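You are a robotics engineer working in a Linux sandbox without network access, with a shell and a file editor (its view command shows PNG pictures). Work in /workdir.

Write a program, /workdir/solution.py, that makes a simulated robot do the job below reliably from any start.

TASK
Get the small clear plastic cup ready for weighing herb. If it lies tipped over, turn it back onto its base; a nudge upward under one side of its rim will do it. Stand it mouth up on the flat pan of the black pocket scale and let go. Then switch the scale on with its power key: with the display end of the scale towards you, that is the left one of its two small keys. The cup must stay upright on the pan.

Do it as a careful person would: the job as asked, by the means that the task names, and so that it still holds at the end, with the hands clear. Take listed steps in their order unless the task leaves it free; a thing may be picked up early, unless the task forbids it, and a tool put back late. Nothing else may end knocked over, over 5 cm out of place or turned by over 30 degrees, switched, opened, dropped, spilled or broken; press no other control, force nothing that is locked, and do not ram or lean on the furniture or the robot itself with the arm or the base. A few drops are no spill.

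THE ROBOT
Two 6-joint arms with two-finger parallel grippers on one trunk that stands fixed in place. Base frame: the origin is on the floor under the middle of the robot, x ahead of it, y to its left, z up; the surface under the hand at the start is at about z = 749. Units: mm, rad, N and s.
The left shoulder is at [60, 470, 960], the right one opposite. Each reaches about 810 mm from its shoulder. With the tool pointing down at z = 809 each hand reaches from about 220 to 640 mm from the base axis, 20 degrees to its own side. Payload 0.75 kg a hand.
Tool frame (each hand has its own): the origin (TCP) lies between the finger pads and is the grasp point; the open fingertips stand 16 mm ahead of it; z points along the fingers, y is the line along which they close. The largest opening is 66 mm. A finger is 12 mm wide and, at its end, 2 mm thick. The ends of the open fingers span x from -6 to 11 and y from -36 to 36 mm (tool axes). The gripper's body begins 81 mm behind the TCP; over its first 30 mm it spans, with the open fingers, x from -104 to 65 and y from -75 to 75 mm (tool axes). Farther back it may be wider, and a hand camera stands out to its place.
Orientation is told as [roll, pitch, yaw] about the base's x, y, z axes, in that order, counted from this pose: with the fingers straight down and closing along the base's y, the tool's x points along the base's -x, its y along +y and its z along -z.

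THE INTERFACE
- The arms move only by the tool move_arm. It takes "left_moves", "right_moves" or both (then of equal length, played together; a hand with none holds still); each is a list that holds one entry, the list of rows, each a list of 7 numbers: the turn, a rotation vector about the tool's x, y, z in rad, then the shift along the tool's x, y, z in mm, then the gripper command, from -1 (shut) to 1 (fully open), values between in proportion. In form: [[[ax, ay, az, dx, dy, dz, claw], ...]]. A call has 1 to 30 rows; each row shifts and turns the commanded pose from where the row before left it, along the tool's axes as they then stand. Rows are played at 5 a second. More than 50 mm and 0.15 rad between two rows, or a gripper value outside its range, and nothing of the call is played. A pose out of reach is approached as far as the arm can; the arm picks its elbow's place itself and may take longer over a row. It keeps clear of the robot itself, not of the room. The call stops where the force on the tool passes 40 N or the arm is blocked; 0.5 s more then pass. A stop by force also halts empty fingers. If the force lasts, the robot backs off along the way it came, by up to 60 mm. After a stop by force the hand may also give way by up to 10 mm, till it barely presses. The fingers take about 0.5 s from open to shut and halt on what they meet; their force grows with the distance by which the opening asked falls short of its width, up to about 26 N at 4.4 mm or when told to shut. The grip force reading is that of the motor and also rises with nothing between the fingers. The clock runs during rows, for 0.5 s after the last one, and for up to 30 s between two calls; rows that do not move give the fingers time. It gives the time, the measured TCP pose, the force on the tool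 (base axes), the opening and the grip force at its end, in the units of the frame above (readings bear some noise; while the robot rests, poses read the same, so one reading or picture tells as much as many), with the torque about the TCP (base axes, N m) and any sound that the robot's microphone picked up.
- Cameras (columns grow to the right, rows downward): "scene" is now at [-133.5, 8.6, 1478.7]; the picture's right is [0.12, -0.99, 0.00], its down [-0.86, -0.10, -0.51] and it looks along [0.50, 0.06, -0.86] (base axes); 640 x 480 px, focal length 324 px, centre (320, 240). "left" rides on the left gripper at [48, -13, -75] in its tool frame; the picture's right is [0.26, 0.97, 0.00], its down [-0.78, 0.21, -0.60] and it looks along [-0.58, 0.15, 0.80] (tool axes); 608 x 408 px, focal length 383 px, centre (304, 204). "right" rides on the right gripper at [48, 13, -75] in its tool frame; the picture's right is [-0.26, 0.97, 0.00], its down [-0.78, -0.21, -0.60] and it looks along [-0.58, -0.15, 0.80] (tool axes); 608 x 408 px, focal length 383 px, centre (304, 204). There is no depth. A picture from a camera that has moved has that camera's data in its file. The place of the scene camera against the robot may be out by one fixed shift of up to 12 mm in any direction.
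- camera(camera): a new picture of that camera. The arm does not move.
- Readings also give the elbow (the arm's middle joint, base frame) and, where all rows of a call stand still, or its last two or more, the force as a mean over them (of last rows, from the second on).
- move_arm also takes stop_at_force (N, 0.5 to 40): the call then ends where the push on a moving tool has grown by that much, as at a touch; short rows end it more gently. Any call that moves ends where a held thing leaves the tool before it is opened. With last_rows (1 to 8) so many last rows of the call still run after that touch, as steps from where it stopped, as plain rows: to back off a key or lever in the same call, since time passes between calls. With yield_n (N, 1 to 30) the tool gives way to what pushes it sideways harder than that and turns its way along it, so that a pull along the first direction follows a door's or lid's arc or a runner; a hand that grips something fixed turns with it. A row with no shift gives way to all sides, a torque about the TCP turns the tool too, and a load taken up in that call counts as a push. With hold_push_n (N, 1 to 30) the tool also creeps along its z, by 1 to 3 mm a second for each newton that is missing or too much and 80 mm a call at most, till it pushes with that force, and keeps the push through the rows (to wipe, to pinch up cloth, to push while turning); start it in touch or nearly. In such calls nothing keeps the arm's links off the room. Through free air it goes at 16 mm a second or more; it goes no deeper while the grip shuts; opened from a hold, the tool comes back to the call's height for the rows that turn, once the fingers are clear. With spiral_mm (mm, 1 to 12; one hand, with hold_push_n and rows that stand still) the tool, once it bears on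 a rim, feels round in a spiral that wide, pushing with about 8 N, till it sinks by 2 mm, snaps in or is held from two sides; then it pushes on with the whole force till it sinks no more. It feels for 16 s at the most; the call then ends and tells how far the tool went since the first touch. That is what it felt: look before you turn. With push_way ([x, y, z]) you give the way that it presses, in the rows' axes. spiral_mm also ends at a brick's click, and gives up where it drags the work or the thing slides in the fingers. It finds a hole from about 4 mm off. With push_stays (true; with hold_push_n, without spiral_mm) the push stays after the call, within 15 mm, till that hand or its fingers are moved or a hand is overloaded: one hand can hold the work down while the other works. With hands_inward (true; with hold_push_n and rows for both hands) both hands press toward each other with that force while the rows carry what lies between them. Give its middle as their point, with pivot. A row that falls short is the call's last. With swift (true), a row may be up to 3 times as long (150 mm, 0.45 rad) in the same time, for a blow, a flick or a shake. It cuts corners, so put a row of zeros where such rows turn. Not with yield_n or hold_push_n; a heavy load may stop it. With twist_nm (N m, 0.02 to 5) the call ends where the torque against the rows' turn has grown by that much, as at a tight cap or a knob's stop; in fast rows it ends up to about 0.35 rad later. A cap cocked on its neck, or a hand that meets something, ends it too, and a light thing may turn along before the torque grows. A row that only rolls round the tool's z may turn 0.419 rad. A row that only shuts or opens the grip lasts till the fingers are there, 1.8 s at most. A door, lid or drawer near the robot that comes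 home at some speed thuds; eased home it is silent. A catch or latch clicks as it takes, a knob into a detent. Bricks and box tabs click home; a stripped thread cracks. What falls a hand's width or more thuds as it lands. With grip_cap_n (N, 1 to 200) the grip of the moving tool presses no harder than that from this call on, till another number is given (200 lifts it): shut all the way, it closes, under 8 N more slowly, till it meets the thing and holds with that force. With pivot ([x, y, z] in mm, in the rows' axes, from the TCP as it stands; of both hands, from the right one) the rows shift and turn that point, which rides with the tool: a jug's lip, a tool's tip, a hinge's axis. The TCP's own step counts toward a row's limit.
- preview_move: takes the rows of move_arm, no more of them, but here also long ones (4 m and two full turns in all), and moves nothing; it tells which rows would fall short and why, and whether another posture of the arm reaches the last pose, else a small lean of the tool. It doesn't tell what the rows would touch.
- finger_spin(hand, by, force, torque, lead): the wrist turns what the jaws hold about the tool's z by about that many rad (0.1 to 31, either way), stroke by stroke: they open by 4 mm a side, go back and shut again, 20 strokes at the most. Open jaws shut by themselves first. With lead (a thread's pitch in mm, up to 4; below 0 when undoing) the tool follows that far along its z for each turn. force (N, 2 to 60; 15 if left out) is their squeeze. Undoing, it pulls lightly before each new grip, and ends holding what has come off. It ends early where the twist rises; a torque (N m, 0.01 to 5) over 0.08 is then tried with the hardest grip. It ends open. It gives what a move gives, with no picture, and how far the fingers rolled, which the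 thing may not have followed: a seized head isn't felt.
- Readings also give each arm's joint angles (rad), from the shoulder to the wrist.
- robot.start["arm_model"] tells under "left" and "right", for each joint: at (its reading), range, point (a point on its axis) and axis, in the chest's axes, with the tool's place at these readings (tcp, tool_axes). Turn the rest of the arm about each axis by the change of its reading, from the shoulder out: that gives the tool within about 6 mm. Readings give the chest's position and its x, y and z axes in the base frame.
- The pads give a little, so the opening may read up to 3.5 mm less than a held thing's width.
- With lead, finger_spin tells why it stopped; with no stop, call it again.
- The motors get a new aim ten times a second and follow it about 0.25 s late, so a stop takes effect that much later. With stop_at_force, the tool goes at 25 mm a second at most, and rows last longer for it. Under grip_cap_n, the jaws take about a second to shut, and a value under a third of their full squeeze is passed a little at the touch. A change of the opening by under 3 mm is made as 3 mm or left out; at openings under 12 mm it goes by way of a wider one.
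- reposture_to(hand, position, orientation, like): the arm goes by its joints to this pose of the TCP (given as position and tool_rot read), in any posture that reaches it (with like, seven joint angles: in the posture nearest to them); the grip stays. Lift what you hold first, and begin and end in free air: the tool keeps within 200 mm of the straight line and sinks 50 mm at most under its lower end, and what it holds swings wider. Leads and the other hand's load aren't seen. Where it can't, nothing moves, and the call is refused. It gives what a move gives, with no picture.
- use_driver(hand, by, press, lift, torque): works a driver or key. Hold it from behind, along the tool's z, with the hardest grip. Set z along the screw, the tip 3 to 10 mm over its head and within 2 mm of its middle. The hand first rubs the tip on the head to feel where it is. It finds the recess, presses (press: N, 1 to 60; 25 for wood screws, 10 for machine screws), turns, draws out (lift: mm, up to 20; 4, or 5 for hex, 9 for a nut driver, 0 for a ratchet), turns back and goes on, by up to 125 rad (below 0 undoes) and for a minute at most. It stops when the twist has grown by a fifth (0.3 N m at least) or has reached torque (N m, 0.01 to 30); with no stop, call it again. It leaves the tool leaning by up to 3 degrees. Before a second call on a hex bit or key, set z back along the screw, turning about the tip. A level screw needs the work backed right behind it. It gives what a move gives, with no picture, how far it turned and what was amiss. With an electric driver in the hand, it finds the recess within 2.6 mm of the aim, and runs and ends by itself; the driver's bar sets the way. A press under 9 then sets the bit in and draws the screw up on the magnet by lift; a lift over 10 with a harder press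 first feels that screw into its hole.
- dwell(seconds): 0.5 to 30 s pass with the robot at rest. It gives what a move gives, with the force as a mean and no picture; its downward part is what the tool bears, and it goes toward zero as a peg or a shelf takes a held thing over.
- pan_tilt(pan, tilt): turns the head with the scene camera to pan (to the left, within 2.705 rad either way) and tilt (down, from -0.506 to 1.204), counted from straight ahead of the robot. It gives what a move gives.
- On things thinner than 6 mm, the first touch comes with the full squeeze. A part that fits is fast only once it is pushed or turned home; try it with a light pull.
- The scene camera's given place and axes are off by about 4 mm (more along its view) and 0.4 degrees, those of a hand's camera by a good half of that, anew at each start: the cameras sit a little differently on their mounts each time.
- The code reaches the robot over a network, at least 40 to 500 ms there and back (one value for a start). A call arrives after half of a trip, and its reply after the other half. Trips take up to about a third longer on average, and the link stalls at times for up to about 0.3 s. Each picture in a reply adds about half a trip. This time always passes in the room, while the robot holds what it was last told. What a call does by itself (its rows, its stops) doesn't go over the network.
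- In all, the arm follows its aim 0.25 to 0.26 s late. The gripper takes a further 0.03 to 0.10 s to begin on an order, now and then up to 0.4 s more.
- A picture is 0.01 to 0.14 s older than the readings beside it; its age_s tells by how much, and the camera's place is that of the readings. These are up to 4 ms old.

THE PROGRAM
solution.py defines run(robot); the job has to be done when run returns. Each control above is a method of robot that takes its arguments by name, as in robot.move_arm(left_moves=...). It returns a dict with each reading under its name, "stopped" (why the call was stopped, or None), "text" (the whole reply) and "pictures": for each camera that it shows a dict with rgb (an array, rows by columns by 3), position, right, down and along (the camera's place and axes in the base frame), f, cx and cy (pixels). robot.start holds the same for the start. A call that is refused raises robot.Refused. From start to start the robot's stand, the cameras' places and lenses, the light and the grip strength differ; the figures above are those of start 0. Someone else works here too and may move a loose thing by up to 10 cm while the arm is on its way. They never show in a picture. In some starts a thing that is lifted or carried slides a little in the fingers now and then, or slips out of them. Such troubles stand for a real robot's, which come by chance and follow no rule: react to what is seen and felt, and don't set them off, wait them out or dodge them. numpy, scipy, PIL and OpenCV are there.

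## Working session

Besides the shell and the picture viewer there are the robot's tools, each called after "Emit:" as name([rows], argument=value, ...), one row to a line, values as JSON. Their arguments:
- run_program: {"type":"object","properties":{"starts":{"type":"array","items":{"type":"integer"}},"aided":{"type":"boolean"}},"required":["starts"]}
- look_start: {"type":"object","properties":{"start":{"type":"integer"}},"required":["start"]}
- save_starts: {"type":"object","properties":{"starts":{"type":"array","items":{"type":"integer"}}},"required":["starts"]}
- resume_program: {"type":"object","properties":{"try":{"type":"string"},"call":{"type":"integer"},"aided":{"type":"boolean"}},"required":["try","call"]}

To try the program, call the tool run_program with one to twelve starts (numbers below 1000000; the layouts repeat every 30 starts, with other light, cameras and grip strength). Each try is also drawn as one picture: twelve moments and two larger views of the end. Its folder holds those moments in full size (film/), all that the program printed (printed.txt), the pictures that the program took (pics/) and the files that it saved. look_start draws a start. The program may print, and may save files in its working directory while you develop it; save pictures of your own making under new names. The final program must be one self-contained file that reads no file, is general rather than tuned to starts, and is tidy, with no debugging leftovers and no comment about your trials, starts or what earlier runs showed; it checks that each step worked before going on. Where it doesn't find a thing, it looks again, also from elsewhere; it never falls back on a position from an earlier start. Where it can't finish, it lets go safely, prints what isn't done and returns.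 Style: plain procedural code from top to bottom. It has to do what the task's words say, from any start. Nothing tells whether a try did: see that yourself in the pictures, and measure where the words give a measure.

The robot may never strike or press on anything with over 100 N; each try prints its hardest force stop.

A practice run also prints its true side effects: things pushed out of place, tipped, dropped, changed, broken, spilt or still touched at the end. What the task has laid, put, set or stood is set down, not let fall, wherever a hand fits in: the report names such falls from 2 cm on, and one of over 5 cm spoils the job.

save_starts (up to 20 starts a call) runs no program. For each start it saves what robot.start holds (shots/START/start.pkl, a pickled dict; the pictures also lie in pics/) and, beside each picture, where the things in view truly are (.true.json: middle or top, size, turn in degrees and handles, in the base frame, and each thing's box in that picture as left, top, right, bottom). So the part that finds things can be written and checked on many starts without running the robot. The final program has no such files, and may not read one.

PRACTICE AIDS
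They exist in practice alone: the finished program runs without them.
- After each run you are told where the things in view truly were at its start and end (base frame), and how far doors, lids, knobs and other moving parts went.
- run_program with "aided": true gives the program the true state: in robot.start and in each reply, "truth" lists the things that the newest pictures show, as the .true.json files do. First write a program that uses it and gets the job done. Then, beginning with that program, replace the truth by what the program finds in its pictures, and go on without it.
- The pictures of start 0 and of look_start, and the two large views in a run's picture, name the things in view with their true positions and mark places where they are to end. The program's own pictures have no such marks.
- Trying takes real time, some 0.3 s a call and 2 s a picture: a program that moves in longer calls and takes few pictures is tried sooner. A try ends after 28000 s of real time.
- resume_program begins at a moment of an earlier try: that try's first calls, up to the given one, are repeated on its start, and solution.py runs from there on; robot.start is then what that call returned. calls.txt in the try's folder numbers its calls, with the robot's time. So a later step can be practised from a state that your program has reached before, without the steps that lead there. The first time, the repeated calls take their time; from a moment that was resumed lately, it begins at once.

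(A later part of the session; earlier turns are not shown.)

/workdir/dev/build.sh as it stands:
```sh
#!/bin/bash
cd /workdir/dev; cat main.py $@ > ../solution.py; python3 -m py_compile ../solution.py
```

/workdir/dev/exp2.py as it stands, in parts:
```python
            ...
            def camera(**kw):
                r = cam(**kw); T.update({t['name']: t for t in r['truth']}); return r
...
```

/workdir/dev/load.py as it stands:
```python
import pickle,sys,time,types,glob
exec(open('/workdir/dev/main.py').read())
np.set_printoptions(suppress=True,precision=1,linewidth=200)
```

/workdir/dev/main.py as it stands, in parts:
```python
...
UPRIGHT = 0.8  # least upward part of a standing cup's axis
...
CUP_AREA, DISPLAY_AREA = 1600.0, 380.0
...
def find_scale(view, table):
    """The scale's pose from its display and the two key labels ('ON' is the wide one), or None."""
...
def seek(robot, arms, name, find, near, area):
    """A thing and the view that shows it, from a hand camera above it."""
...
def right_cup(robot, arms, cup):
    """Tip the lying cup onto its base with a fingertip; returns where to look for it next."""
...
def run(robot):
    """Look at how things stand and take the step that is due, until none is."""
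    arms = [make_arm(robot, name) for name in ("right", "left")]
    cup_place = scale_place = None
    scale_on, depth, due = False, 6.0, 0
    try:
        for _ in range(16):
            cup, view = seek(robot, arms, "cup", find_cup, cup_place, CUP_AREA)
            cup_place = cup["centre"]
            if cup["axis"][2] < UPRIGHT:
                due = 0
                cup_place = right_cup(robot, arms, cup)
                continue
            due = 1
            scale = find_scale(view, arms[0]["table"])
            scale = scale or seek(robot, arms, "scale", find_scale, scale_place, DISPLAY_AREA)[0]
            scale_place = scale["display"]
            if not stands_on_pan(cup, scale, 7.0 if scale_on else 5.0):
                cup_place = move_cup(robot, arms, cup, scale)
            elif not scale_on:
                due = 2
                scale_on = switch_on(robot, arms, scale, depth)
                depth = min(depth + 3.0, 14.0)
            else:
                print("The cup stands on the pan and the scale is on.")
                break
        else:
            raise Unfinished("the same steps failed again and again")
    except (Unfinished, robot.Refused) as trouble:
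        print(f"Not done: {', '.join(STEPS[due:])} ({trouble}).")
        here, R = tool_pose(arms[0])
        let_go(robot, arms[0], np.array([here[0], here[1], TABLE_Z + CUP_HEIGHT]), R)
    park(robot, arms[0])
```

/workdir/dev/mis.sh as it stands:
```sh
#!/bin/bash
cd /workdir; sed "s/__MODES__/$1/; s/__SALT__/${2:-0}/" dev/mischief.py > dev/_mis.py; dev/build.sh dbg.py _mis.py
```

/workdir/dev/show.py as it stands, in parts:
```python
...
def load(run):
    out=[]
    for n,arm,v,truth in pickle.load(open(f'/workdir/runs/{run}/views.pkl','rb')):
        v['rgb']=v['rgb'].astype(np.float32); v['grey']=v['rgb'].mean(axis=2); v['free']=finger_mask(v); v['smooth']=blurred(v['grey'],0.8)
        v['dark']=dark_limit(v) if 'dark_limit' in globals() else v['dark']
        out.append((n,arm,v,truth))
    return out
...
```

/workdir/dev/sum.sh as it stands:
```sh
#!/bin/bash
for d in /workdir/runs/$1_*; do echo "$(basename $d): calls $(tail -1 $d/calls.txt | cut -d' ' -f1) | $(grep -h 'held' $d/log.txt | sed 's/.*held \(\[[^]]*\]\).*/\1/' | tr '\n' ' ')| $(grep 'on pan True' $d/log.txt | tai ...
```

View /tmp/m.png

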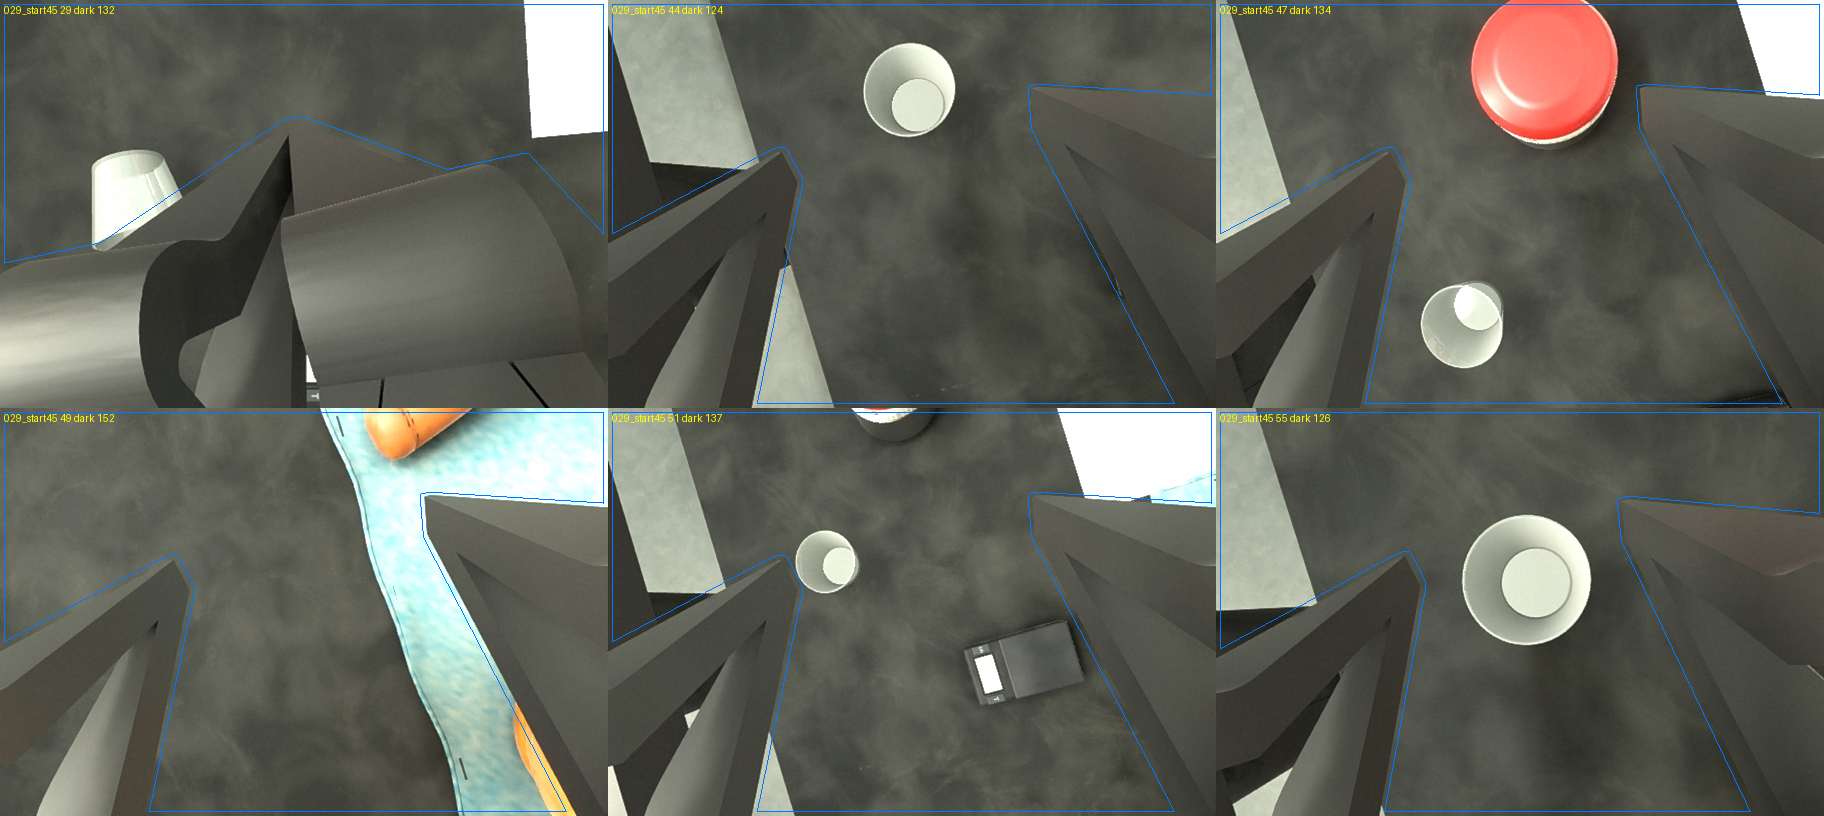

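```bash
cd /workdir; python3 - <<'E'
s=open('/workdir/dev/main.py').read()
s=s.replace('''            cup_place = cup["centre"]
            if cup["axis"][2] < UPRIGHT:
                due = 0
                cup_place = right_cup(robot, arms, cup)
                continue
            due = 1
            scale = find_scale(view, arms[0]["table"])
            scale = scale or seek(robot, arms, "scale", find_scale, scale_place, DISPLAY_AREA)[0]
            scale_place = scale["display"]
''','''            scale = find_scale(view, arms[0]["table"])
            cup_place, scale_place = cup["centre"], scale["display"] if scale else scale_place
            if cup["axis"][2] < UPRIGHT:
                due = 0
                cup_place = right_cup(robot, arms, cup)
                continue
            due = 1
            if not scale:
                scale, _ = seek(robot, arms, "scale", find_scale, scale_place, DISPLAY_AREA)
                scale_place = scale["display"]
''')
open('/workdir/dev/main.py','w').write(s)
E
dev/mis.sh "['drop']"
```

```text
(no output)
```

Emit:
run_program(starts=[46,47,48,49,50,51], aided=true)

```text
start 46: the program ran to its end; ended at 121 s after 81 calls; force stops 0; side effects: none; picture: runs/030_start46/film.png
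truly, at the start (base frame, mm): weighing cup middle [363.0, 64.0, 767.0], turned -158.0 degrees; scale pan top [392.0, -50.0, 763.0], turned -90.0 degrees; dial middle [350.0, 160.0, 797.0], turned to -0.0 degrees (shut 0.0, open 355.0); scale tare key middle [356.0, -68.0, 761.0], slid to -0.0 (shut 0.0, open 1.0); pocket scale middle [380.0, -50.0, 756.0], turned -90.0 degrees; kitchen timer middle [350.0, 160.0, 766.0], turned -90.0 degrees; tea bag middle [510.0, 295.0, 753.0]; spare plastic liner sheet middle [565.0, 121.0, 749.0], its own corners [[455.0, 206.0, 749.0], [455.0, 36.0, 749.0], [675.0, 36.0, 750.0], [675.0, 206.0, 749.0]], 100% lying open; wooden pestle middle [613.0, -273.0, 766.0], turned 16.0 degrees; tea bag middle [600.0, 285.0, 753.0]; sealed sachet middle [713.0, -113.0, 797.0], turned -94.0 degrees; sealed sachet middle [713.0, -105.0, 797.0], turned -94.0 degrees; sealed sachet middle [713.0, -101.0, 796.0], turned -94.0 degrees; sealed sachet middle [714.0, -109.0, 796.0], turned -94.0 degrees; sealed sachet middle [715.0, -88.0, 797.0], turned -94.0 degrees; sealed sachet middle [714.0, -92.0, 796.0], turned -94.0 degrees
truly, at the end (base frame, mm): weighing cup middle [392.0, -49.0, 781.0], turned -108.0 degrees; scale pan top [393.0, -50.0, 763.0], turned -90.0 degrees; dial middle [350.0, 160.0, 797.0], turned to -0.0 degrees (shut 0.0, open 355.0); kitchen timer middle [350.0, 160.0, 766.0], turned -90.0 degrees; tea bag middle [510.0, 295.0, 753.0]; pocket scale middle [380.0, -50.0, 756.0], turned -90.0 degrees; sponge middle [515.0, 505.0, 765.0]; tea bag middle [600.0, 285.0, 753.0]; wooden mortar middle [596.0, -474.0, 805.0], turned -90.0 degrees; wooden pestle middle [613.0, -273.0, 766.0], turned 16.0 degrees; spare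 plastic liner sheet middle [565.0, 121.0, 749.0], its own corners [[455.0, 206.0, 749.0], [455.0, 36.0, 749.0], [675.0, 36.0, 750.0], [675.0, 206.0, 749.0]], 100% lying open
truly, parts that move: dial turns from 0 (shut) to 355 (open) degrees: -0 at the start, -0 to -0 on the way, -0 at the end; scale tare key slides from 0 (shut) to 1 (open) mm: -0 at the start, -0 to -0 on the way, -0 at the end; scale power key slides from 0 (shut) to 1 (open) mm: -0 at the start, -0 to 1 on the way, -0 at the end
The cup stands on the pan and the scale is on.

start 47: the program ran to its end; ended at 108 s after 79 calls; force stops 0; side effects: none; picture: runs/030_start47/film.png
truly, at the start (base frame, mm): weighing cup middle [463.0, 65.0, 767.0], turned -158.0 degrees; scale pan top [493.0, -50.0, 763.0], turned -90.0 degrees; scale power key middle [456.0, -32.0, 761.0], slid to -0.0 (shut 0.0, open 1.0); scale tare key middle [456.0, -68.0, 761.0], slid to -0.0 (shut 0.0, open 1.0); pocket scale middle [480.0, -50.0, 756.0], turned -90.0 degrees; dial middle [450.0, 160.0, 797.0], turned to -0.0 degrees (shut 0.0, open 355.0); kitchen timer middle [450.0, 160.0, 766.0], turned -90.0 degrees; wooden pestle middle [713.0, -273.0, 766.0], turned 16.0 degrees; tea bag middle [610.0, 295.0, 753.0]; spare plastic liner sheet middle [665.0, 121.0, 749.0], its own corners [[555.0, 206.0, 749.0], [555.0, 36.0, 749.0], [775.0, 37.0, 750.0], [775.0, 206.0, 749.0]], 100% lying open
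truly, at the end (base frame, mm): weighing cup middle [493.0, -51.0, 781.0], turned -132.0 degrees; scale pan top [493.0, -50.0, 763.0], turned -90.0 degrees; scale power key middle [456.0, -32.0, 761.0], slid to -0.0 (shut 0.0, open 1.0); dial middle [450.0, 160.0, 797.0], turned to -0.0 degrees (shut 0.0, open 355.0); kitchen timer middle [450.0, 160.0, 766.0], turned -90.0 degrees; tea bag middle [610.0, 295.0, 753.0]; pocket scale middle [480.0, -50.0, 756.0], turned -90.0 degrees
truly, parts that move: scale power key slides from 0 (shut) to 1 (open) mm: -0 at the start, -0 to 1 on the way, -0 at the end; scale tare key slides from 0 (shut) to 1 (open) mm: -0 at the start, -0 to -0 on the way, -0 at the end; dial turns from 0 (shut) to 355 (open) degrees: -0 at the start, -0 to -0 on the way, -0 at the end
The cup stands on the pan and the scale is on.

start 48: the program ran to its end; ended at 111 s after 85 calls; force stops 0; side effects: none; picture: runs/030_start48/film.png
truly, at the start (base frame, mm): weighing cup middle [363.0, 14.0, 767.0], turned -158.0 degrees; scale pan top [392.0, -100.0, 763.0], turned -90.0 degrees; pocket scale middle [380.0, -100.0, 756.0], turned -90.0 degrees; dial middle [350.0, 110.0, 797.0], turned to -0.0 degrees (shut 0.0, open 355.0); kitchen timer middle [350.0, 110.0, 766.0], turned -90.0 degrees; tea bag middle [510.0, 245.0, 753.0]; wooden pestle middle [613.0, -323.0, 766.0], turned 16.0 degrees; spare plastic liner sheet middle [565.0, 71.0, 749.0], its own corners [[455.0, 156.0, 749.0], [455.0, -14.0, 749.0], [675.0, -14.0, 750.0], [675.0, 156.0, 749.0]], 100% lying open; sealed sachet middle [713.0, -163.0, 797.0], turned -94.0 degrees; sealed sachet middle [713.0, -155.0, 797.0], turned -94.0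 degrees; sealed sachet middle [714.0, -181.0, 797.0], turned -94.0 degrees; sealed sachet middle [713.0, -151.0, 796.0], turned -94.0 degrees; sealed sachet middle [714.0, -159.0, 796.0], turned -94.0 degrees; sealed sachet middle [715.0, -185.0, 796.0], turned -94.0 degrees; sealed sachet middle [716.0, -177.0, 796.0], turned -94.0 degrees; sealed sachet middle [716.0, -173.0, 797.0], turned -94.0 degrees
truly, at the end (base frame, mm): weighing cup middle [394.0, -100.0, 781.0], turned -115.0 degrees; scale pan top [393.0, -100.0, 763.0], turned -90.0 degrees; scale power key middle [356.0, -82.0, 761.0], slid to -0.0 (shut 0.0, open 1.0); dial middle [350.0, 110.0, 797.0], turned to -0.0 degrees (shut 0.0, open 355.0); scale tare key middle [356.0, -118.0, 761.0], slid to -0.0 (shut 0.0, open 1.0); kitchen timer middle [350.0, 110.0, 766.0], turned -90.0 degrees; pocket scale middle [380.0, -100.0, 756.0], turned -90.0 degrees; tea bag middle [510.0, 245.0, 753.0]; sponge middle [515.0, 455.0, 765.0]; wooden pestle middle [613.0, -323.0, 766.0], turned 16.0 degrees; tea bag middle [600.0, 235.0, 753.0]; wooden mortar middle [596.0, -524.0, 805.0], turned -90.0 degrees
truly, parts that move: dial turns from 0 (shut) to 355 (open) degrees: -0 at the start, -0 to -0 on the way, -0 at the end; scale power key slides from 0 (shut) to 1 (open) mm: -0 at the start, -0 to 1 on the way, -0 at the end; scale tare key slides from 0 (shut) to 1 (open) mm: -0 at the start, -0 to -0 on the way, -0 at the end
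The cup stands on the pan and the scale is on.

start 49: the program ran to its end; ended at 114 s after 89 calls; force stops 0; side effects: none; picture: runs/030_start49/film.png
truly, at the start (base frame, mm): weighing cup middle [413.0, 14.0, 767.0], turned -158.0 degrees; scale pan top [442.0, -100.0, 763.0], turned -90.0 degrees; scale power key middle [406.0, -82.0, 761.0], slid to -0.0 (shut 0.0, open 1.0); dial middle [400.0, 110.0, 797.0], turned to -0.0 degrees (shut 0.0, open 355.0); kitchen timer middle [400.0, 110.0, 766.0], turned -90.0 degrees; scale tare key middle [406.0, -118.0, 761.0], slid to -0.0 (shut 0.0, open 1.0); pocket scale middle [430.0, -100.0, 756.0], turned -90.0 degrees; tea bag middle [560.0, 245.0, 753.0]; spare plastic liner sheet middle [615.0, 71.0, 749.0], its own corners [[505.0, 156.0, 749.0], [505.0, -14.0, 749.0], [725.0, -14.0, 750.0], [725.0, 156.0, 749.0]], 100% lying open; tea bag middle [650.0, 235.0, 753.0]; wooden pestle middle [663.0, -323.0, 766.0], turned 16.0 degrees; sponge middle [565.0, 455.0, 765.0]; sealed sachet middle [763.0, -163.0, 797.0], turned -94.0 degrees; sealed sachet middle [763.0, -155.0, 797.0], turned -94.0 degrees; sealed sachet middle [763.0, -151.0, 796.0], turned -94.0 degrees; sealed sachet middle [764.0, -181.0, 797.0], turned -94.0 degrees
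truly, at the end (base frame, mm): weighing cup middle [446.0, -99.0, 781.0], turned -111.0 degrees; scale pan top [443.0, -100.0, 763.0], turned -90.0 degrees; scale power key middle [406.0, -82.0, 761.0], slid to -0.0 (shut 0.0, open 1.0); dial middle [400.0, 110.0, 797.0], turned to -0.0 degrees (shut 0.0, open 355.0); kitchen timer middle [400.0, 110.0, 766.0], turned -90.0 degrees; scale tare key middle [406.0, -118.0, 761.0], slid to -0.0 (shut 0.0, open 1.0); pocket scale middle [430.0, -100.0, 756.0], turned -90.0 degrees; tea bag middle [560.0, 245.0, 753.0]; sponge middle [565.0, 455.0, 765.0]
truly, parts that move: scale power key slides from 0 (shut) to 1 (open) mm: -0 at the start, -0 to 1 on the way, -0 at the end; dial turns from 0 (shut) to 355 (open) degrees: -0 at the start, -0 to -0 on the way, -0 at the end; scale tare key slides from 0 (shut) to 1 (open) mm: -0 at the start, -0 to -0 on the way, -0 at the end
The cup stands on the pan and the scale is on.

start 50: the program ran to its end; ended at 135 s after 81 calls; force stops 0; side effects: none; picture: runs/030_start50/film.png
truly, at the start (base frame, mm): weighing cup middle [413.0, 14.0, 767.0], turned -158.0 degrees; scale pan top [442.0, -100.0, 763.0], turned -90.0 degrees; scale power key middle [406.0, -82.0, 761.0], slid to -0.0 (shut 0.0, open 1.0); dial middle [400.0, 110.0, 797.0], turned to -0.0 degrees (shut 0.0, open 355.0); scale tare key middle [406.0, -118.0, 761.0], slid to -0.0 (shut 0.0, open 1.0); kitchen timer middle [400.0, 110.0, 766.0], turned -90.0 degrees; pocket scale middle [430.0, -100.0, 756.0], turned -90.0 degrees; tea bag middle [560.0, 245.0, 753.0]; spare plastic liner sheet middle [615.0, 71.0, 749.0], its own corners [[505.0, 156.0, 749.0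], [505.0, -14.0, 749.0], [725.0, -14.0, 750.0], [725.0, 156.0, 749.0]], 100% lying open; tea bag middle [650.0, 235.0, 753.0]; wooden pestle middle [663.0, -323.0, 766.0], turned 16.0 degrees; sponge middle [565.0, 455.0, 765.0]; open filter bag middle [750.0, 295.0, 784.0]; sealed sachet middle [765.0, -146.0, 797.0], turned -94.0 degrees; sealed sachet middle [765.0, -138.0, 797.0], turned -94.0 degrees; sealed sachet middle [766.0, -134.0, 797.0], turned -94.0 degrees
truly, at the end (base frame, mm): weighing cup middle [442.0, -97.0, 781.0], turned -113.0 degrees; scale pan top [443.0, -100.0, 763.0], turned -90.0 degrees; scale power key middle [406.0, -82.0, 761.0], slid to -0.0 (shut 0.0, open 1.0); dial middle [400.0, 110.0, 797.0], turned to -0.0 degrees (shut 0.0, open 355.0); kitchen timer middle [400.0, 110.0, 766.0], turned -90.0 degrees; scale tare key middle [406.0, -118.0, 761.0], slid to -0.0 (shut 0.0, open 1.0); pocket scale middle [430.0, -100.0, 756.0], turned -90.0 degrees; tea bag middle [560.0, 245.0, 753.0]; sponge middle [565.0, 455.0, 765.0]; wooden pestle middle [663.0, -323.0, 766.0], turned 16.0 degrees
truly, parts that move: scale power key slides from 0 (shut) to 1 (open) mm: -0 at the start, -0 to 1 on the way, -0 at the end; dial turns from 0 (shut) to 355 (open) degrees: -0 at the start, -0 to -0 on the way, -0 at the end; scale tare key slides from 0 (shut) to 1 (open) mm: -0 at the start, -0 to -0 on the way, -0 at the end
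The cup stands on the pan and the scale is on.

start 51: the program ran to its end; ended at 196 s after 139 calls; force stops 0; side effects: none; picture: runs/030_start51/film.png
truly, at the start (base frame, mm): weighing cup middle [413.0, 14.0, 767.0], turned -158.0 degrees; scale pan top [442.0, -100.0, 763.0], turned -90.0 degrees; scale power key middle [406.0, -82.0, 761.0], slid to -0.0 (shut 0.0, open 1.0); dial middle [400.0, 110.0, 797.0], turned to -0.0 degrees (shut 0.0, open 355.0); kitchen timer middle [400.0, 110.0, 766.0], turned -90.0 degrees; scale tare key middle [406.0, -118.0, 761.0], slid to -0.0 (shut 0.0, open 1.0); tea bag middle [560.0, 245.0, 753.0]; pocket scale middle [430.0, -100.0, 756.0], turned -90.0 degrees; spare plastic liner sheet middle [615.0, 71.0, 749.0], its own corners [[505.0, 156.0, 749.0], [505.0, -14.0, 749.0], [725.0, -14.0, 750.0], [725.0, 156.0, 749.0]], 100% lying open; tea bag middle [650.0, 235.0, 753.0]; sponge middle [565.0, 455.0, 765.0]; wooden pestle middle [663.0, -323.0, 766.0], turned 16.0 degrees; open filter bag middle [750.0, 295.0, 784.0]; filling beaker middle [750.0, 295.0, 772.0], turned -90.0 degrees; cereal bowl middle [735.0, 425.0, 779.0], turned -90.0 degrees; wooden mortar middle [646.0, -524.0, 805.0], turned -90.0 degrees
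truly, at the end (base frame, mm): weighing cup middle [497.0, -20.0, 767.0], turned 12.0 degrees; scale pan top [441.0, -84.0, 763.0], turned -73.0 degrees; scale power key middle [401.0, -77.0, 761.0], slid to -0.0 (shut 0.0, open 1.0); dial middle [400.0, 110.0, 797.0], turned to -0.0 degrees (shut 0.0, open 355.0); scale tare key middle [412.0, -112.0, 761.0], slid to -0.0 (shut 0.0, open 1.0); kitchen timer middle [400.0, 110.0, 766.0], turned -90.0 degrees; pocket scale middle [429.0, -87.0, 756.0], turned -73.0 degrees; tea bag middle [560.0, 245.0, 753.0]; sponge middle [565.0, 455.0, 765.0]; wooden pestle middle [663.0, -323.0, 766.0], turned 16.0 degrees
truly, parts that move: scale power key slides from 0 (shut) to 1 (open) mm: -0 at the start, -0 to 1 on the way, -0 at the end; dial turns from 0 (shut) to 355 (open) degrees: -0 at the start, -0 to -0 on the way, -0 at the end; scale tare key slides from 0 (shut) to 1 (open) mm: -0 at the start, -0 to -0 on the way, -0 at the end
Not done: switching the scale on (the cup is nowhere to be seen).
```

```bash
cd /workdir; dev/sum.sh 030 | grep -v "scale None" | cut -c1-170; cut -c1-170 runs/030_start51/log.txt | sed -n 1,60p
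```

```text
030_start46: calls 81 | [ 1.2 -0.3  1.1] |  [-1.1 -0.3  1.7] | The cup stands on the pan and the scale is on. 
[0] MISCHIEF mode drop
[41] MISCHIEF dropped at [399.1 -63.8 819.8] 34.5
030_start47: calls 79 | [ 2.5 -0.  -0.3] |  [ 0.7 -2.   0.7] | The cup stands on the pan and the scale is on. 
[0] MISCHIEF mode drop
[39] MISCHIEF dropped at [496.4 -61.2 820. ] 27.4
030_start48: calls 85 | [ 3.1 -0.   1.2] |  [ 0.8 -0.9  0.6] | The cup stands on the pan and the scale is on. 
[0] MISCHIEF mode drop
[38] MISCHIEF dropped at [ 416.  -146.7  826.9] 39.8
030_start49: calls 89 | [ 2.3  0.  -0.3] |  [3.2 0.4 0. ] | The cup stands on the pan and the scale is on. 
[0] MISCHIEF mode drop
[45] MISCHIEF dropped at [ 464.  -134.5  818.4] 39.4
030_start50: calls 81 | [ 1.5  0.  -0.2] |  [-0.7  1.8  0.5] | The cup stands on the pan and the scale is on. 
[0] MISCHIEF mode drop
[42] MISCHIEF dropped at [ 450.6 -104.4  823.1] 38.1
030_start51: calls 139 | [ 1.3 -0.1 -0.7] |  [-1.9  1.2 -0.6] | Not done: switching the scale on (the cup is nowhere to be seen). 
[0] MISCHIEF mode drop
[42] MISCHIEF dropped at [424.9 -64.7 816.6] 39.4
[48]   cup None true ([434.0, -53.0, 766.0], 0, -114.0)
[57]   cup None true ([377.0, 27.0, 766.0], 0, -112.0)
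[57] picked None 57.0
[61]   cup None true ([377.0, 27.0, 766.0], 0, -112.0)
[95] MOVED pocket scale [430.0, -100.0, 756.0] [429.0, -87.0, 756.0] -73.0
[99]   cup None true ([497.0, -20.0, 767.0], 180, 12.0)
[102]   cup None true ([497.0, -20.0, 767.0], 180, 12.0)
[111] calibrated left [-0.   0.4 -0.2 -2.1 -0.1  0.9] 748.8 [ 4.  -1.4 -4.2]
[111] choose seek 133 ('left', -85)
[113]   cup None true ([497.0, -20.0, 767.0], 180, 12.0)
[113] choose seek 133 ('left', -85)
[115]   cup None true ([497.0, -20.0, 767.0], 180, 12.0)
[115] choose seek 133 ('left', -71)
[117]   cup None true ([497.0, -20.0, 767.0], 180, 12.0)
[117] choose seek 133 ('left', -85)
[119]   cup None true ([497.0, -20.0, 767.0], 180, 12.0)
[122]   cup None true ([497.0, -20.0, 767.0], 180, 12.0)
[124]   cup None true ([497.0, -20.0, 767.0], 180, 12.0)
[126]   cup None true ([497.0, -20.0, 767.0], 180, 12.0)
[128]   cup None true ([497.0, -20.0, 767.0], 180, 12.0)
[130]   cup None true ([497.0, -20.0, 767.0], 180, 12.0)
[132]   cup None true ([497.0, -20.0, 767.0], 180, 12.0)
[134]   cup None true ([497.0, -20.0, 767.0], 180, 12.0)
[136]   cup None true ([497.0, -20.0, 767.0], 180, 12.0)
[138]   cup None true ([497.0, -20.0, 767.0], 180, 12.0)
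[0] MISCHIEF mode drop
[10] calibrated right [ 0.   0.   0.4 -2.3  2.2  0.9] 749.1 [ 1.8  0.  -1.1]
[10] choose seek 123 ('right', 85)
[12]   cup (([407.8,   8.4, 765.8]), -83, 0.17, 1.0, 1.0) true ([413.0, 14.0, 767.0], 80, -158.0)
[12]   scale (([ 400.3, -106.3,  763.1]), 0.0, False) true ([430.0, -100.0, 756.0], 0, -90.0)
[12] choose right_cup 123 ('right', 97)
[16]   cup (([407.8,   8.1, 767.5]), -82, 0.17, 0.92, 0.69) true ([413.0, 14.0, 767.0], 80, -158.0)
[22] choose seek 123 ('right', 85)
[25]   cup (([402.1,  41. , 766.8]), 48, 1.0, 0.99, 1.0) true ([406.0, 48.0, 766.0], 0, -113.0)
[25]   scale None true ([430.0, -100.0, 756.0], 0, -90.0)
[25] choose seek 144 ('right', 85)
[27]   scale (([ 399.8, -106.4,  762. ]), 0.2, False) true ([430.0, -100.0, 756.0], 0, -90.0)
[27] on pan False [-34.2 147.3 -13.8]
[27] choose move_cup 144 ('right', 85)
[31]   cup (([402.3,  41.7, 766.1]), 64, 1.0, 1.0, 1.0) true ([406.0, 48.0, 766.0], 0, -113.0)
[37] picked [402.3  41.7 748.6] 38.6
[42] MISCHIEF dropped at [424.9 -64.7 816.6] 39.4
[45] choose seek 143 ('right', 85)
[48]   cup None true ([434.0, -53.0, 766.0], 0, -114.0)
[49] choose seek 143 ('right', 85)
[51]   cup (([428. , -59.7, 766.5]), 47, 1.0, 1.0, 1.0) true ([434.0, -53.0, 766.0], 0, -114.0)
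[51]   scale (([ 399.8, -106.3,  761.9]), 0.0, False) true ([430.0, -100.0, 756.0], 0, -90.0)
[51] on pan False [ -8.2  46.6 -13.9]
[51] choose move_cup 143 ('right', 85)
[57]   cup None true ([377.0, 27.0, 766.0], 0, -112.0)
[57] picked None 57.0
[59] choose seek 143 ('right', 85)
[61]   cup None true ([377.0, 27.0, 766.0], 0, -112.0)
[62] choose seek 143 ('right', 85)
[64]   cup (([372.7,  21. , 766.8]), 58, 1.0, 1.0, 1.0) true ([377.0, 27.0, 766.0], 0, -112.0)
[64]   scale (([ 400.3, -107. ,  761.8]), 0.0, False) true ([430.0, -100.0, 756.0], 0, -90.0)
[64] on pan False [-64.1 128.  -13.5]
[64] choose move_cup 143 ('right', 85)
[69]   cup (([372.8,  21.7, 766.4]), -14, 1.0, 1.0, 1.0) true ([377.0, 27.0, 766.0], 0, -112.0)
[73] picked [372.8  21.7 748.9] 38.3
[76]   scale (([ 399.3, -105.7,  762.6]), 0.2, False) true ([430.0, -100.0, 756.0], 0, -90.0)
[78]   held [ 1.3 -0.1 -0.7] 37.8 ([441.0, -101.0, 791.0], 1, -111.0)
[81]   bore [-1.6  0.8 -1.9]
[83] choose seek 143 ('right', 85)
[86]   cup (([ 434.3, -104.5,  780.6]), 55, 1.0, 0.99, 1.0) true ([441.0, -98.0, 781.0], 0, -111.0)
[86]   scale (([ 399.6, -105.8,  762.7]), 0.1, False) true ([430.0, -100.0, 756.0], 0, -90.0)
[86] on pan True [-1.9  1.2 -0.6]
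[86] choose switch_on 143 ('right', 170)
[90]   scale (([ 401.3, -107.3,  762.5]), 0.2, False) true ([430.0, -100.0, 756.0], 0, -90.0)
[92]   bore [-1.4 -2.  -1.7]
[93]   lifted [403.9 -90.  786.8]
[95] MOVED pocket scale [430.0, -100.0, 756.0] [429.0, -87.0, 756.0] -73.0
[95]   scale (([ 402.3, -101.9,  762.8]), 17.1, True) true ([429.0, -87.0, 756.0], 0, -73.0)
[95] choose seek 159 ('right', 85)
[99]   cup None true ([497.0, -20.0, 767.0], 180, 12.0)
[100] choose seek 159 ('right', 85)
[102]   cup None true ([497.0, -20.0, 767.0], 180, 12.0)
[111] calibrated left [-0.   0.4 -0.2 -2.1 -0.1  0.9] 748.8 [ 4.  -1.4 -4.2]
[111] choose seek 133 ('left', -85)
[113]   cup None true ([497.0, -20.0, 767.0], 180, 12.0)
[113] choose seek 133 ('left', -85)
[115]   cup None true ([497.0, -20.0, 767.0], 180, 12.0)
[115] choose seek 133 ('left', -71)
[117]   cup None true ([497.0, -20.0, 767.0], 180, 12.0)
[117] choose seek 133 ('left', -85)
```

View /workdir/runs/030_start51/film.png

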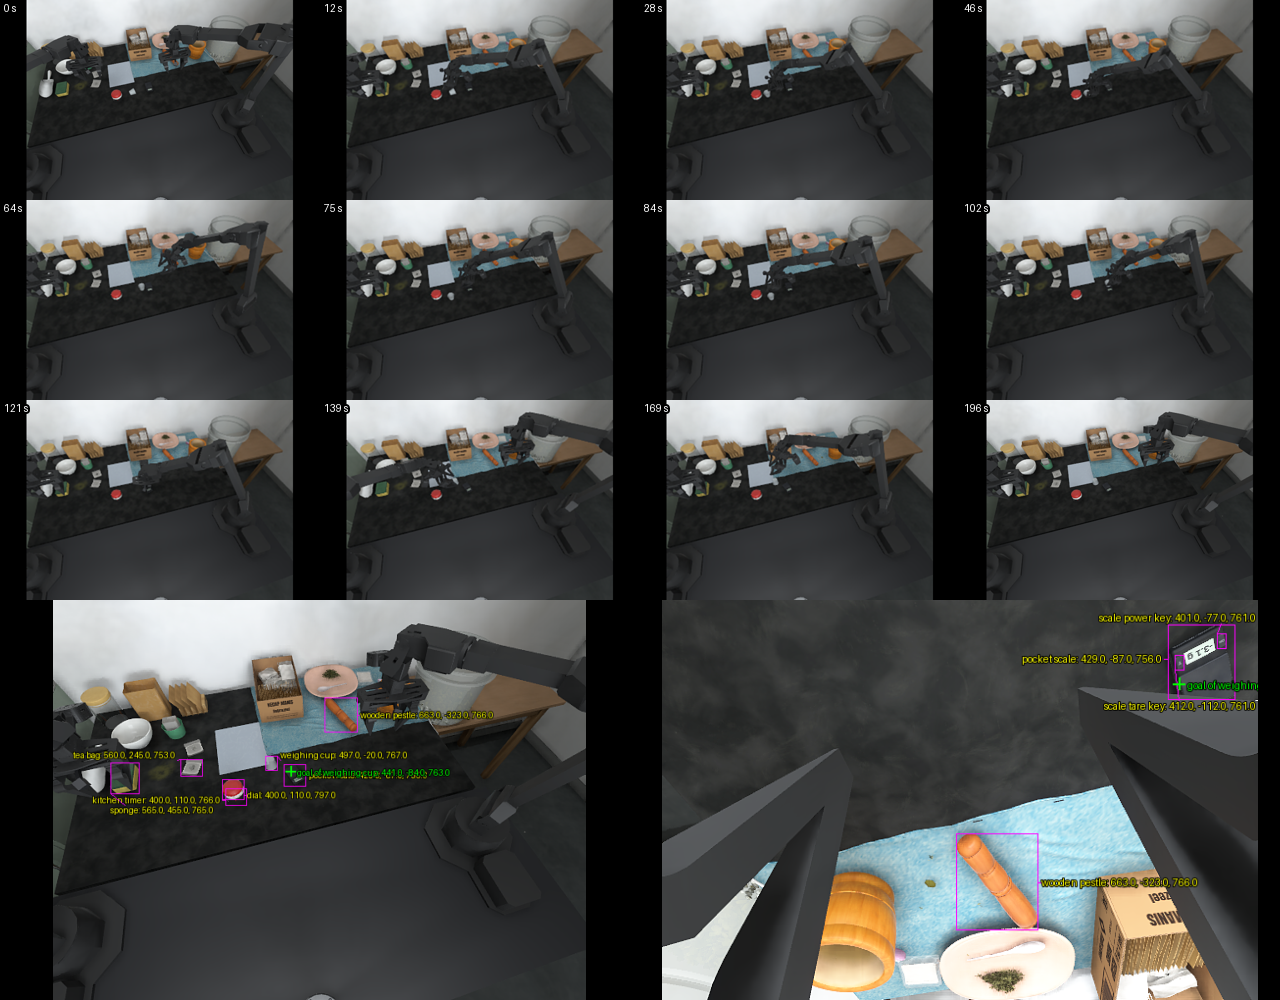

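```bash
cd /workdir; cat dev/exp2.py; sed -n '51,58p;86,96p' runs/030_start51/calls.txt | cut -c1-260; python3 dev/show.py 030_start51:86,90,95,99,51,57
```

```text
import pickle
np.set_printoptions(suppress=True, precision=1, linewidth=200)
def restore(robot, run, call):
    n, arm, v, truth = [v for v in pickle.load(open(f'/workdir/runs/{run}/views.pkl', 'rb')) if v[0] == call][0]
    return arm
DATA = []
def spy(robot, arm):
    mv = robot.move_arm
    def move_arm(**kw):
        r = mv(**kw)
        a = dict(arm); take_reading(a, r)
        qc = inverse(arm, *arm['aim'], a['q'])
        DATA.append((qc, a['q'], np.array(r[arm['name'] + '_ft_force']), np.array(r[arm['name'] + '_ft_torque']), forward(arm, a['q'])[2]))
        return r
    robot.move_arm = move_arm

def tell(robot, arm, label, scale):
    r = robot.camera(camera=arm['name'])
    T = {t['name']: t for t in r['truth']}
    p, R = tool_pose(arm)
    tip = p + R @ TIP_CORNER - scale_points(scale, 0.0, KEY_OFFSET)
    print(label, 'tip', tip, 'key', T['scale power key']['now'], 'tilt', T['pocket scale']['tilt'], T['pocket scale']['centre'][:2], T.get('weighing cup', {}).get('centre'), 1000 * (inverse(arm, *arm['aim'], arm['q']) - arm['q']))

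def tap(robot, arm, p, R, depth, inward, hold):
    touch, push = posture(arm, p, R), posture(arm, p - depth * UP, R)
    aims = leading_aims(arm, [touch, np.r_[push[:3], touch[3:]]], 4.0)[0]
    arm['way'][1] = 0
    away = aims[-1] + posture(arm, p + inward, R) - touch
    away[1] = touch[1] - 0.02 + lag_of(arm)[1]
    play(robot, arm, aims + aims[-1:] * hold + [away])
def run(robot):
    here = np.array(robot.start['right_position'])
    best = min([(length(v[1]['read'][0] - here), r, v[0]) for r in RUNS for v in pickle.load(open(f'/workdir/runs/{r}/views.pkl', 'rb'))])
    arm = restore(robot, *best[1:])
    seen = find_scale(look(robot, arm), arm['table'], WORK_MIDDLE)
    R = attitude(seen['heading'] + np.radians(170), KEY_LEAN)
    for kind in ('tap0', 'tap2', 'two'):
        out = []
        for k in range(7):
            go(robot, arm, key_place(seen, R, 8.0), R, 10.0, 1.5)
            if kind == 'two':
                bear_down(robot, arm, key_place(seen, R, 0.0), R, 6.0); lift_off(robot, arm)
            else:
                tap(robot, arm, key_place(seen, R, 0.0), R, 6.0, -float(kind[3]) * np.cross(UP, level(seen['heading'])), 1)
            go(robot, arm, key_place(seen, R, 28.0), R, 15.0, 3.0)
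            cam = robot.camera
            def camera(**kw):
                r = cam(**kw); T.update({t['name']: t for t in r['truth']}); return r
            robot.camera = camera
            seen = find_scale(look(robot, arm), arm['table'], WORK_MIDDLE) or seen
            robot.camera = cam
            out.append(f"{int(seen['on'])} c{T['weighing cup']['centre'][0]:.0f},{T['weighing cup']['centre'][1]:.0f},{T['weighing cup']['yaw']:.0f} s{T['pocket scale']['centre'][1]:.0f},{T['pocket scale']['yaw']:.0f}")
        print(kind, ' | '.join(out))
T = {}
RUNS = ['023_start23', '023_start27', '023_start31', '023_start32']
51 66.3 s camera
52 68.8 s move_arm
53 70.0 s move_arm
54 71.2 s move_arm
55 72.2 s move_arm
56 73.3 s move_arm
57 73.4 s camera
58 75.2 s move_arm
86 108.2 s camera
87 110.2 s move_arm
88 114.0 s move_arm
89 115.3 s move_arm
90 115.4 s camera
91 116.9 s move_arm
92 118.6 s move_arm
93 119.6 s move_arm
94 120.8 s move_arm
95 120.9 s camera
96 122.5 s move_arm
```

View /tmp/m.png

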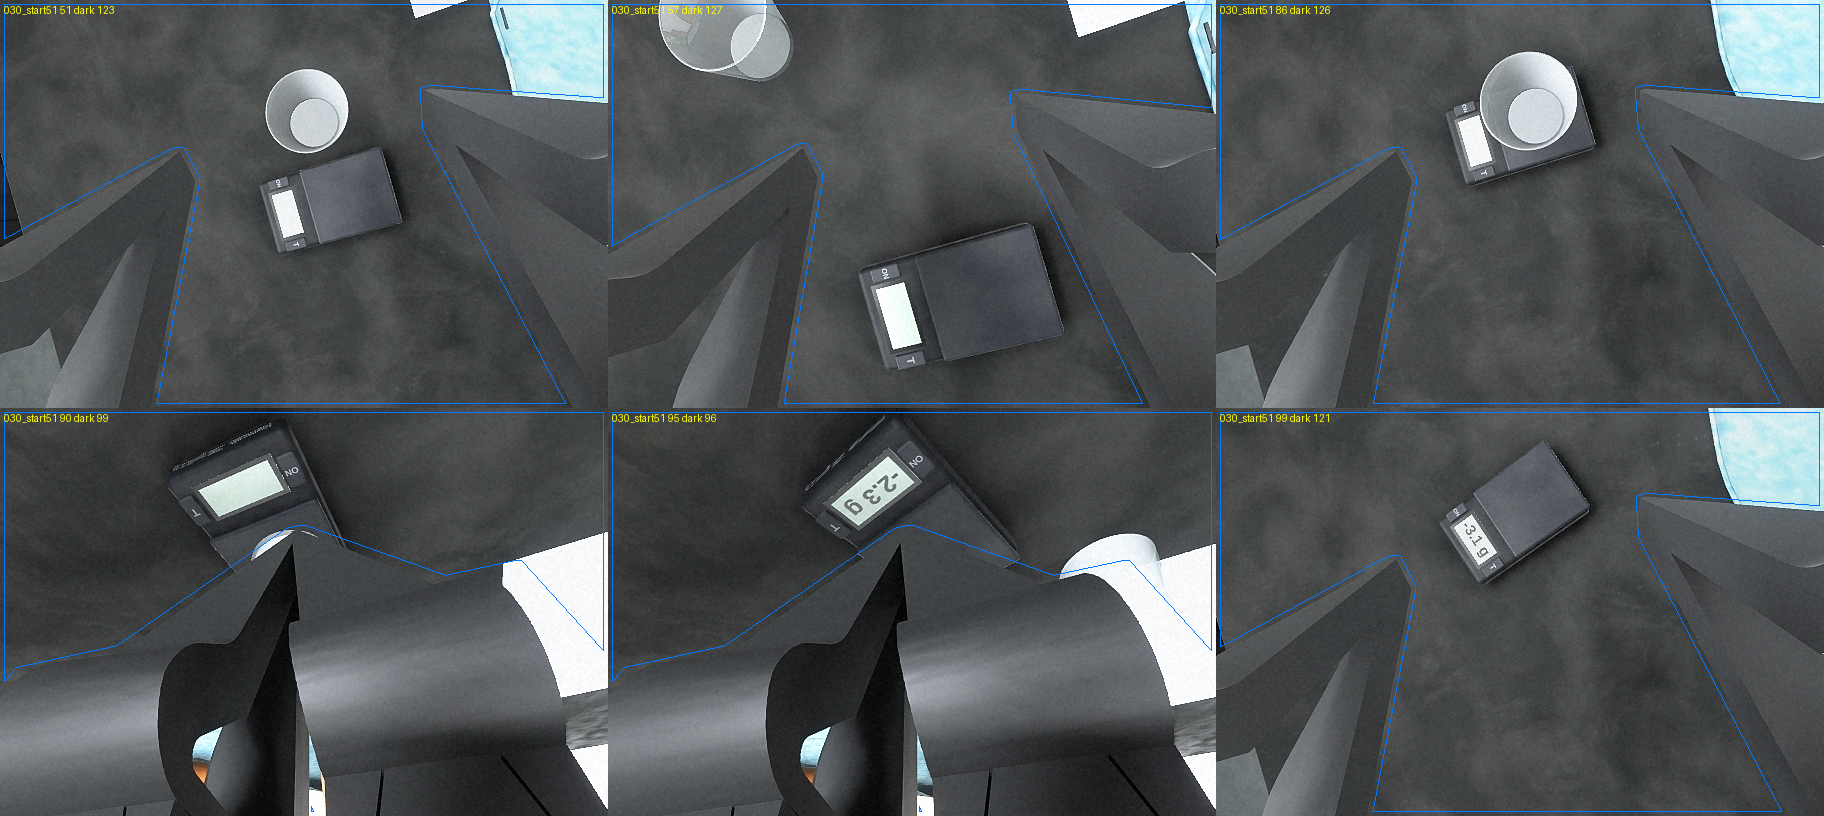

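```bash
cd /workdir; cat > dev/exp3.py <<'E'

import pickle
np.set_printoptions(suppress=True, precision=1, linewidth=200)
def restore(run, call):
    return [v for v in pickle.load(open(f'/workdir/runs/{run}/views.pkl', 'rb')) if v[0] == call][0][1]
def tell(robot, arm, label):
    r = robot.camera(camera=arm['name'])
    T = {t['name']: t for t in r['truth']}
    r2 = robot.camera(camera='scene')
    T.update({t['name']: t for t in r2['truth']})
    for k in ('pocket scale', 'scale power key', 'weighing cup'):
        print(label, {a: b for a, b in T.get(k, {}).items() if a != 'box'})
def run(robot):
    arm = restore('030_start51', 90)
    print({k: v for k, v in robot.start.items() if 'right' in k})
    tell(robot, arm, 'now')
E
dev/build.sh exp3.py
```

```text
(no output)
```

Emit:
resume_program(try="030_start51", call=92, aided=true)

```text
start 51: the program ran to its end; ended at 119 s after 2 calls; force stops 0; side effects: scale power is still touched; picture: runs/031_start51/film.png
truly, at the start (base frame, mm): weighing cup middle [413.0, 14.0, 767.0], turned -158.0 degrees; scale pan top [442.0, -100.0, 763.0], turned -90.0 degrees; scale power key middle [406.0, -82.0, 761.0], slid to -0.0 (shut 0.0, open 1.0); dial middle [400.0, 110.0, 797.0], turned to -0.0 degrees (shut 0.0, open 355.0); kitchen timer middle [400.0, 110.0, 766.0], turned -90.0 degrees; scale tare key middle [406.0, -118.0, 761.0], slid to -0.0 (shut 0.0, open 1.0); tea bag middle [560.0, 245.0, 753.0]; pocket scale middle [430.0, -100.0, 756.0], turned -90.0 degrees; spare plastic liner sheet middle [615.0, 71.0, 749.0], its own corners [[505.0, 156.0, 749.0], [505.0, -14.0, 749.0], [725.0, -14.0, 750.0], [725.0, 156.0, 749.0]], 100% lying open; tea bag middle [650.0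, 235.0, 753.0]; sponge middle [565.0, 455.0, 765.0]; wooden pestle middle [663.0, -323.0, 766.0], turned 16.0 degrees; open filter bag middle [750.0, 295.0, 784.0]; filling beaker middle [750.0, 295.0, 772.0], turned -90.0 degrees; cereal bowl middle [735.0, 425.0, 779.0], turned -90.0 degrees; wooden mortar middle [646.0, -524.0, 805.0], turned -90.0 degrees
truly, at the end (base frame, mm): scale power key middle [406.0, -82.0, 760.0], slid to 1.0 (shut 0.0, open 1.0); scale tare key middle [406.0, -118.0, 762.0], slid to -0.0 (shut 0.0, open 1.0); pocket scale middle [430.0, -100.0, 756.0], turned -90.0 degrees; kitchen timer middle [400.0, 110.0, 766.0], turned -90.0 degrees; dial middle [400.0, 110.0, 797.0], turned to -0.0 degrees (shut 0.0, open 355.0); spare plastic liner sheet middle [615.0, 71.0, 749.0], its own corners [[505.0, 156.0, 749.0], [505.0, -14.0, 749.0], [725.0, -14.0, 750.0], [725.0, 156.0, 749.0]], 100% lying open; wooden pestle middle [663.0, -323.0, 766.0], turned 16.0 degrees; tea bag middle [560.0, 245.0, 753.0]; sponge middle [565.0, 455.0, 765.0]; tea bag middle [650.0, 235.0, 753.0]; cardboard box middle [843.0, -114.0, 799.0], turned -94.0 degrees
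truly, parts that move: scale power key slides from 0 (shut) to 1 (open) mm: -0 at the start, -0 to 1 on the way, 1 at the end; dial turns from 0 (shut) to 355 (open) degrees: -0 at the start, -0 to -0 on the way, -0 at the end; scale tare key slides from 0 (shut) to 1 (open) mm: -0 at the start, -0 to -0 on the way, -0 at the end
{'right_position': [401.0, -81.4, 779.7], 'right_tool_rot': [0.042, -0.297, -0.185], 'right_ft_force': [-12.1, -16.1, 10.7], 'right_ft_torque': [0.17, -0.09, 0.11], 'right_gripper_width': 0.0, 'right_grip_force': 9.0, 'right_joint angles': [0.946, 0.71, 0.0, 1.496, -0.349, 0.798, 1.351], 'right_elbow': [201.0, -274.9, 1148.9], "right joints allow a turn about the tool's z of": [1.571, -4.363]}
now {'name': 'pocket scale', 'centre': [430.0, -100.0, 756.0], 'size': [44.0, 73.0, 14.0], 'yaw': -90.0, 'tilt': 1, 'foot_top_z': [749.0, 764.0]}
now {'name': 'scale power key', 'centre': [406.0, -82.0, 760.0], 'handles': [[406.0, -82.0, 761.0]], 'moves': 'slides', 'axis': [0.0, -0.01, -1.0], 'now': 1.0, 'shut_open': [0.0, 1.0]}
now {'name': 'weighing cup', 'centre': [441.0, -98.0, 781.0], 'size': [42.0, 41.0, 35.0], 'yaw': -112.0, 'tilt': 1, 'foot_top_z': [763.0, 798.0]}
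```

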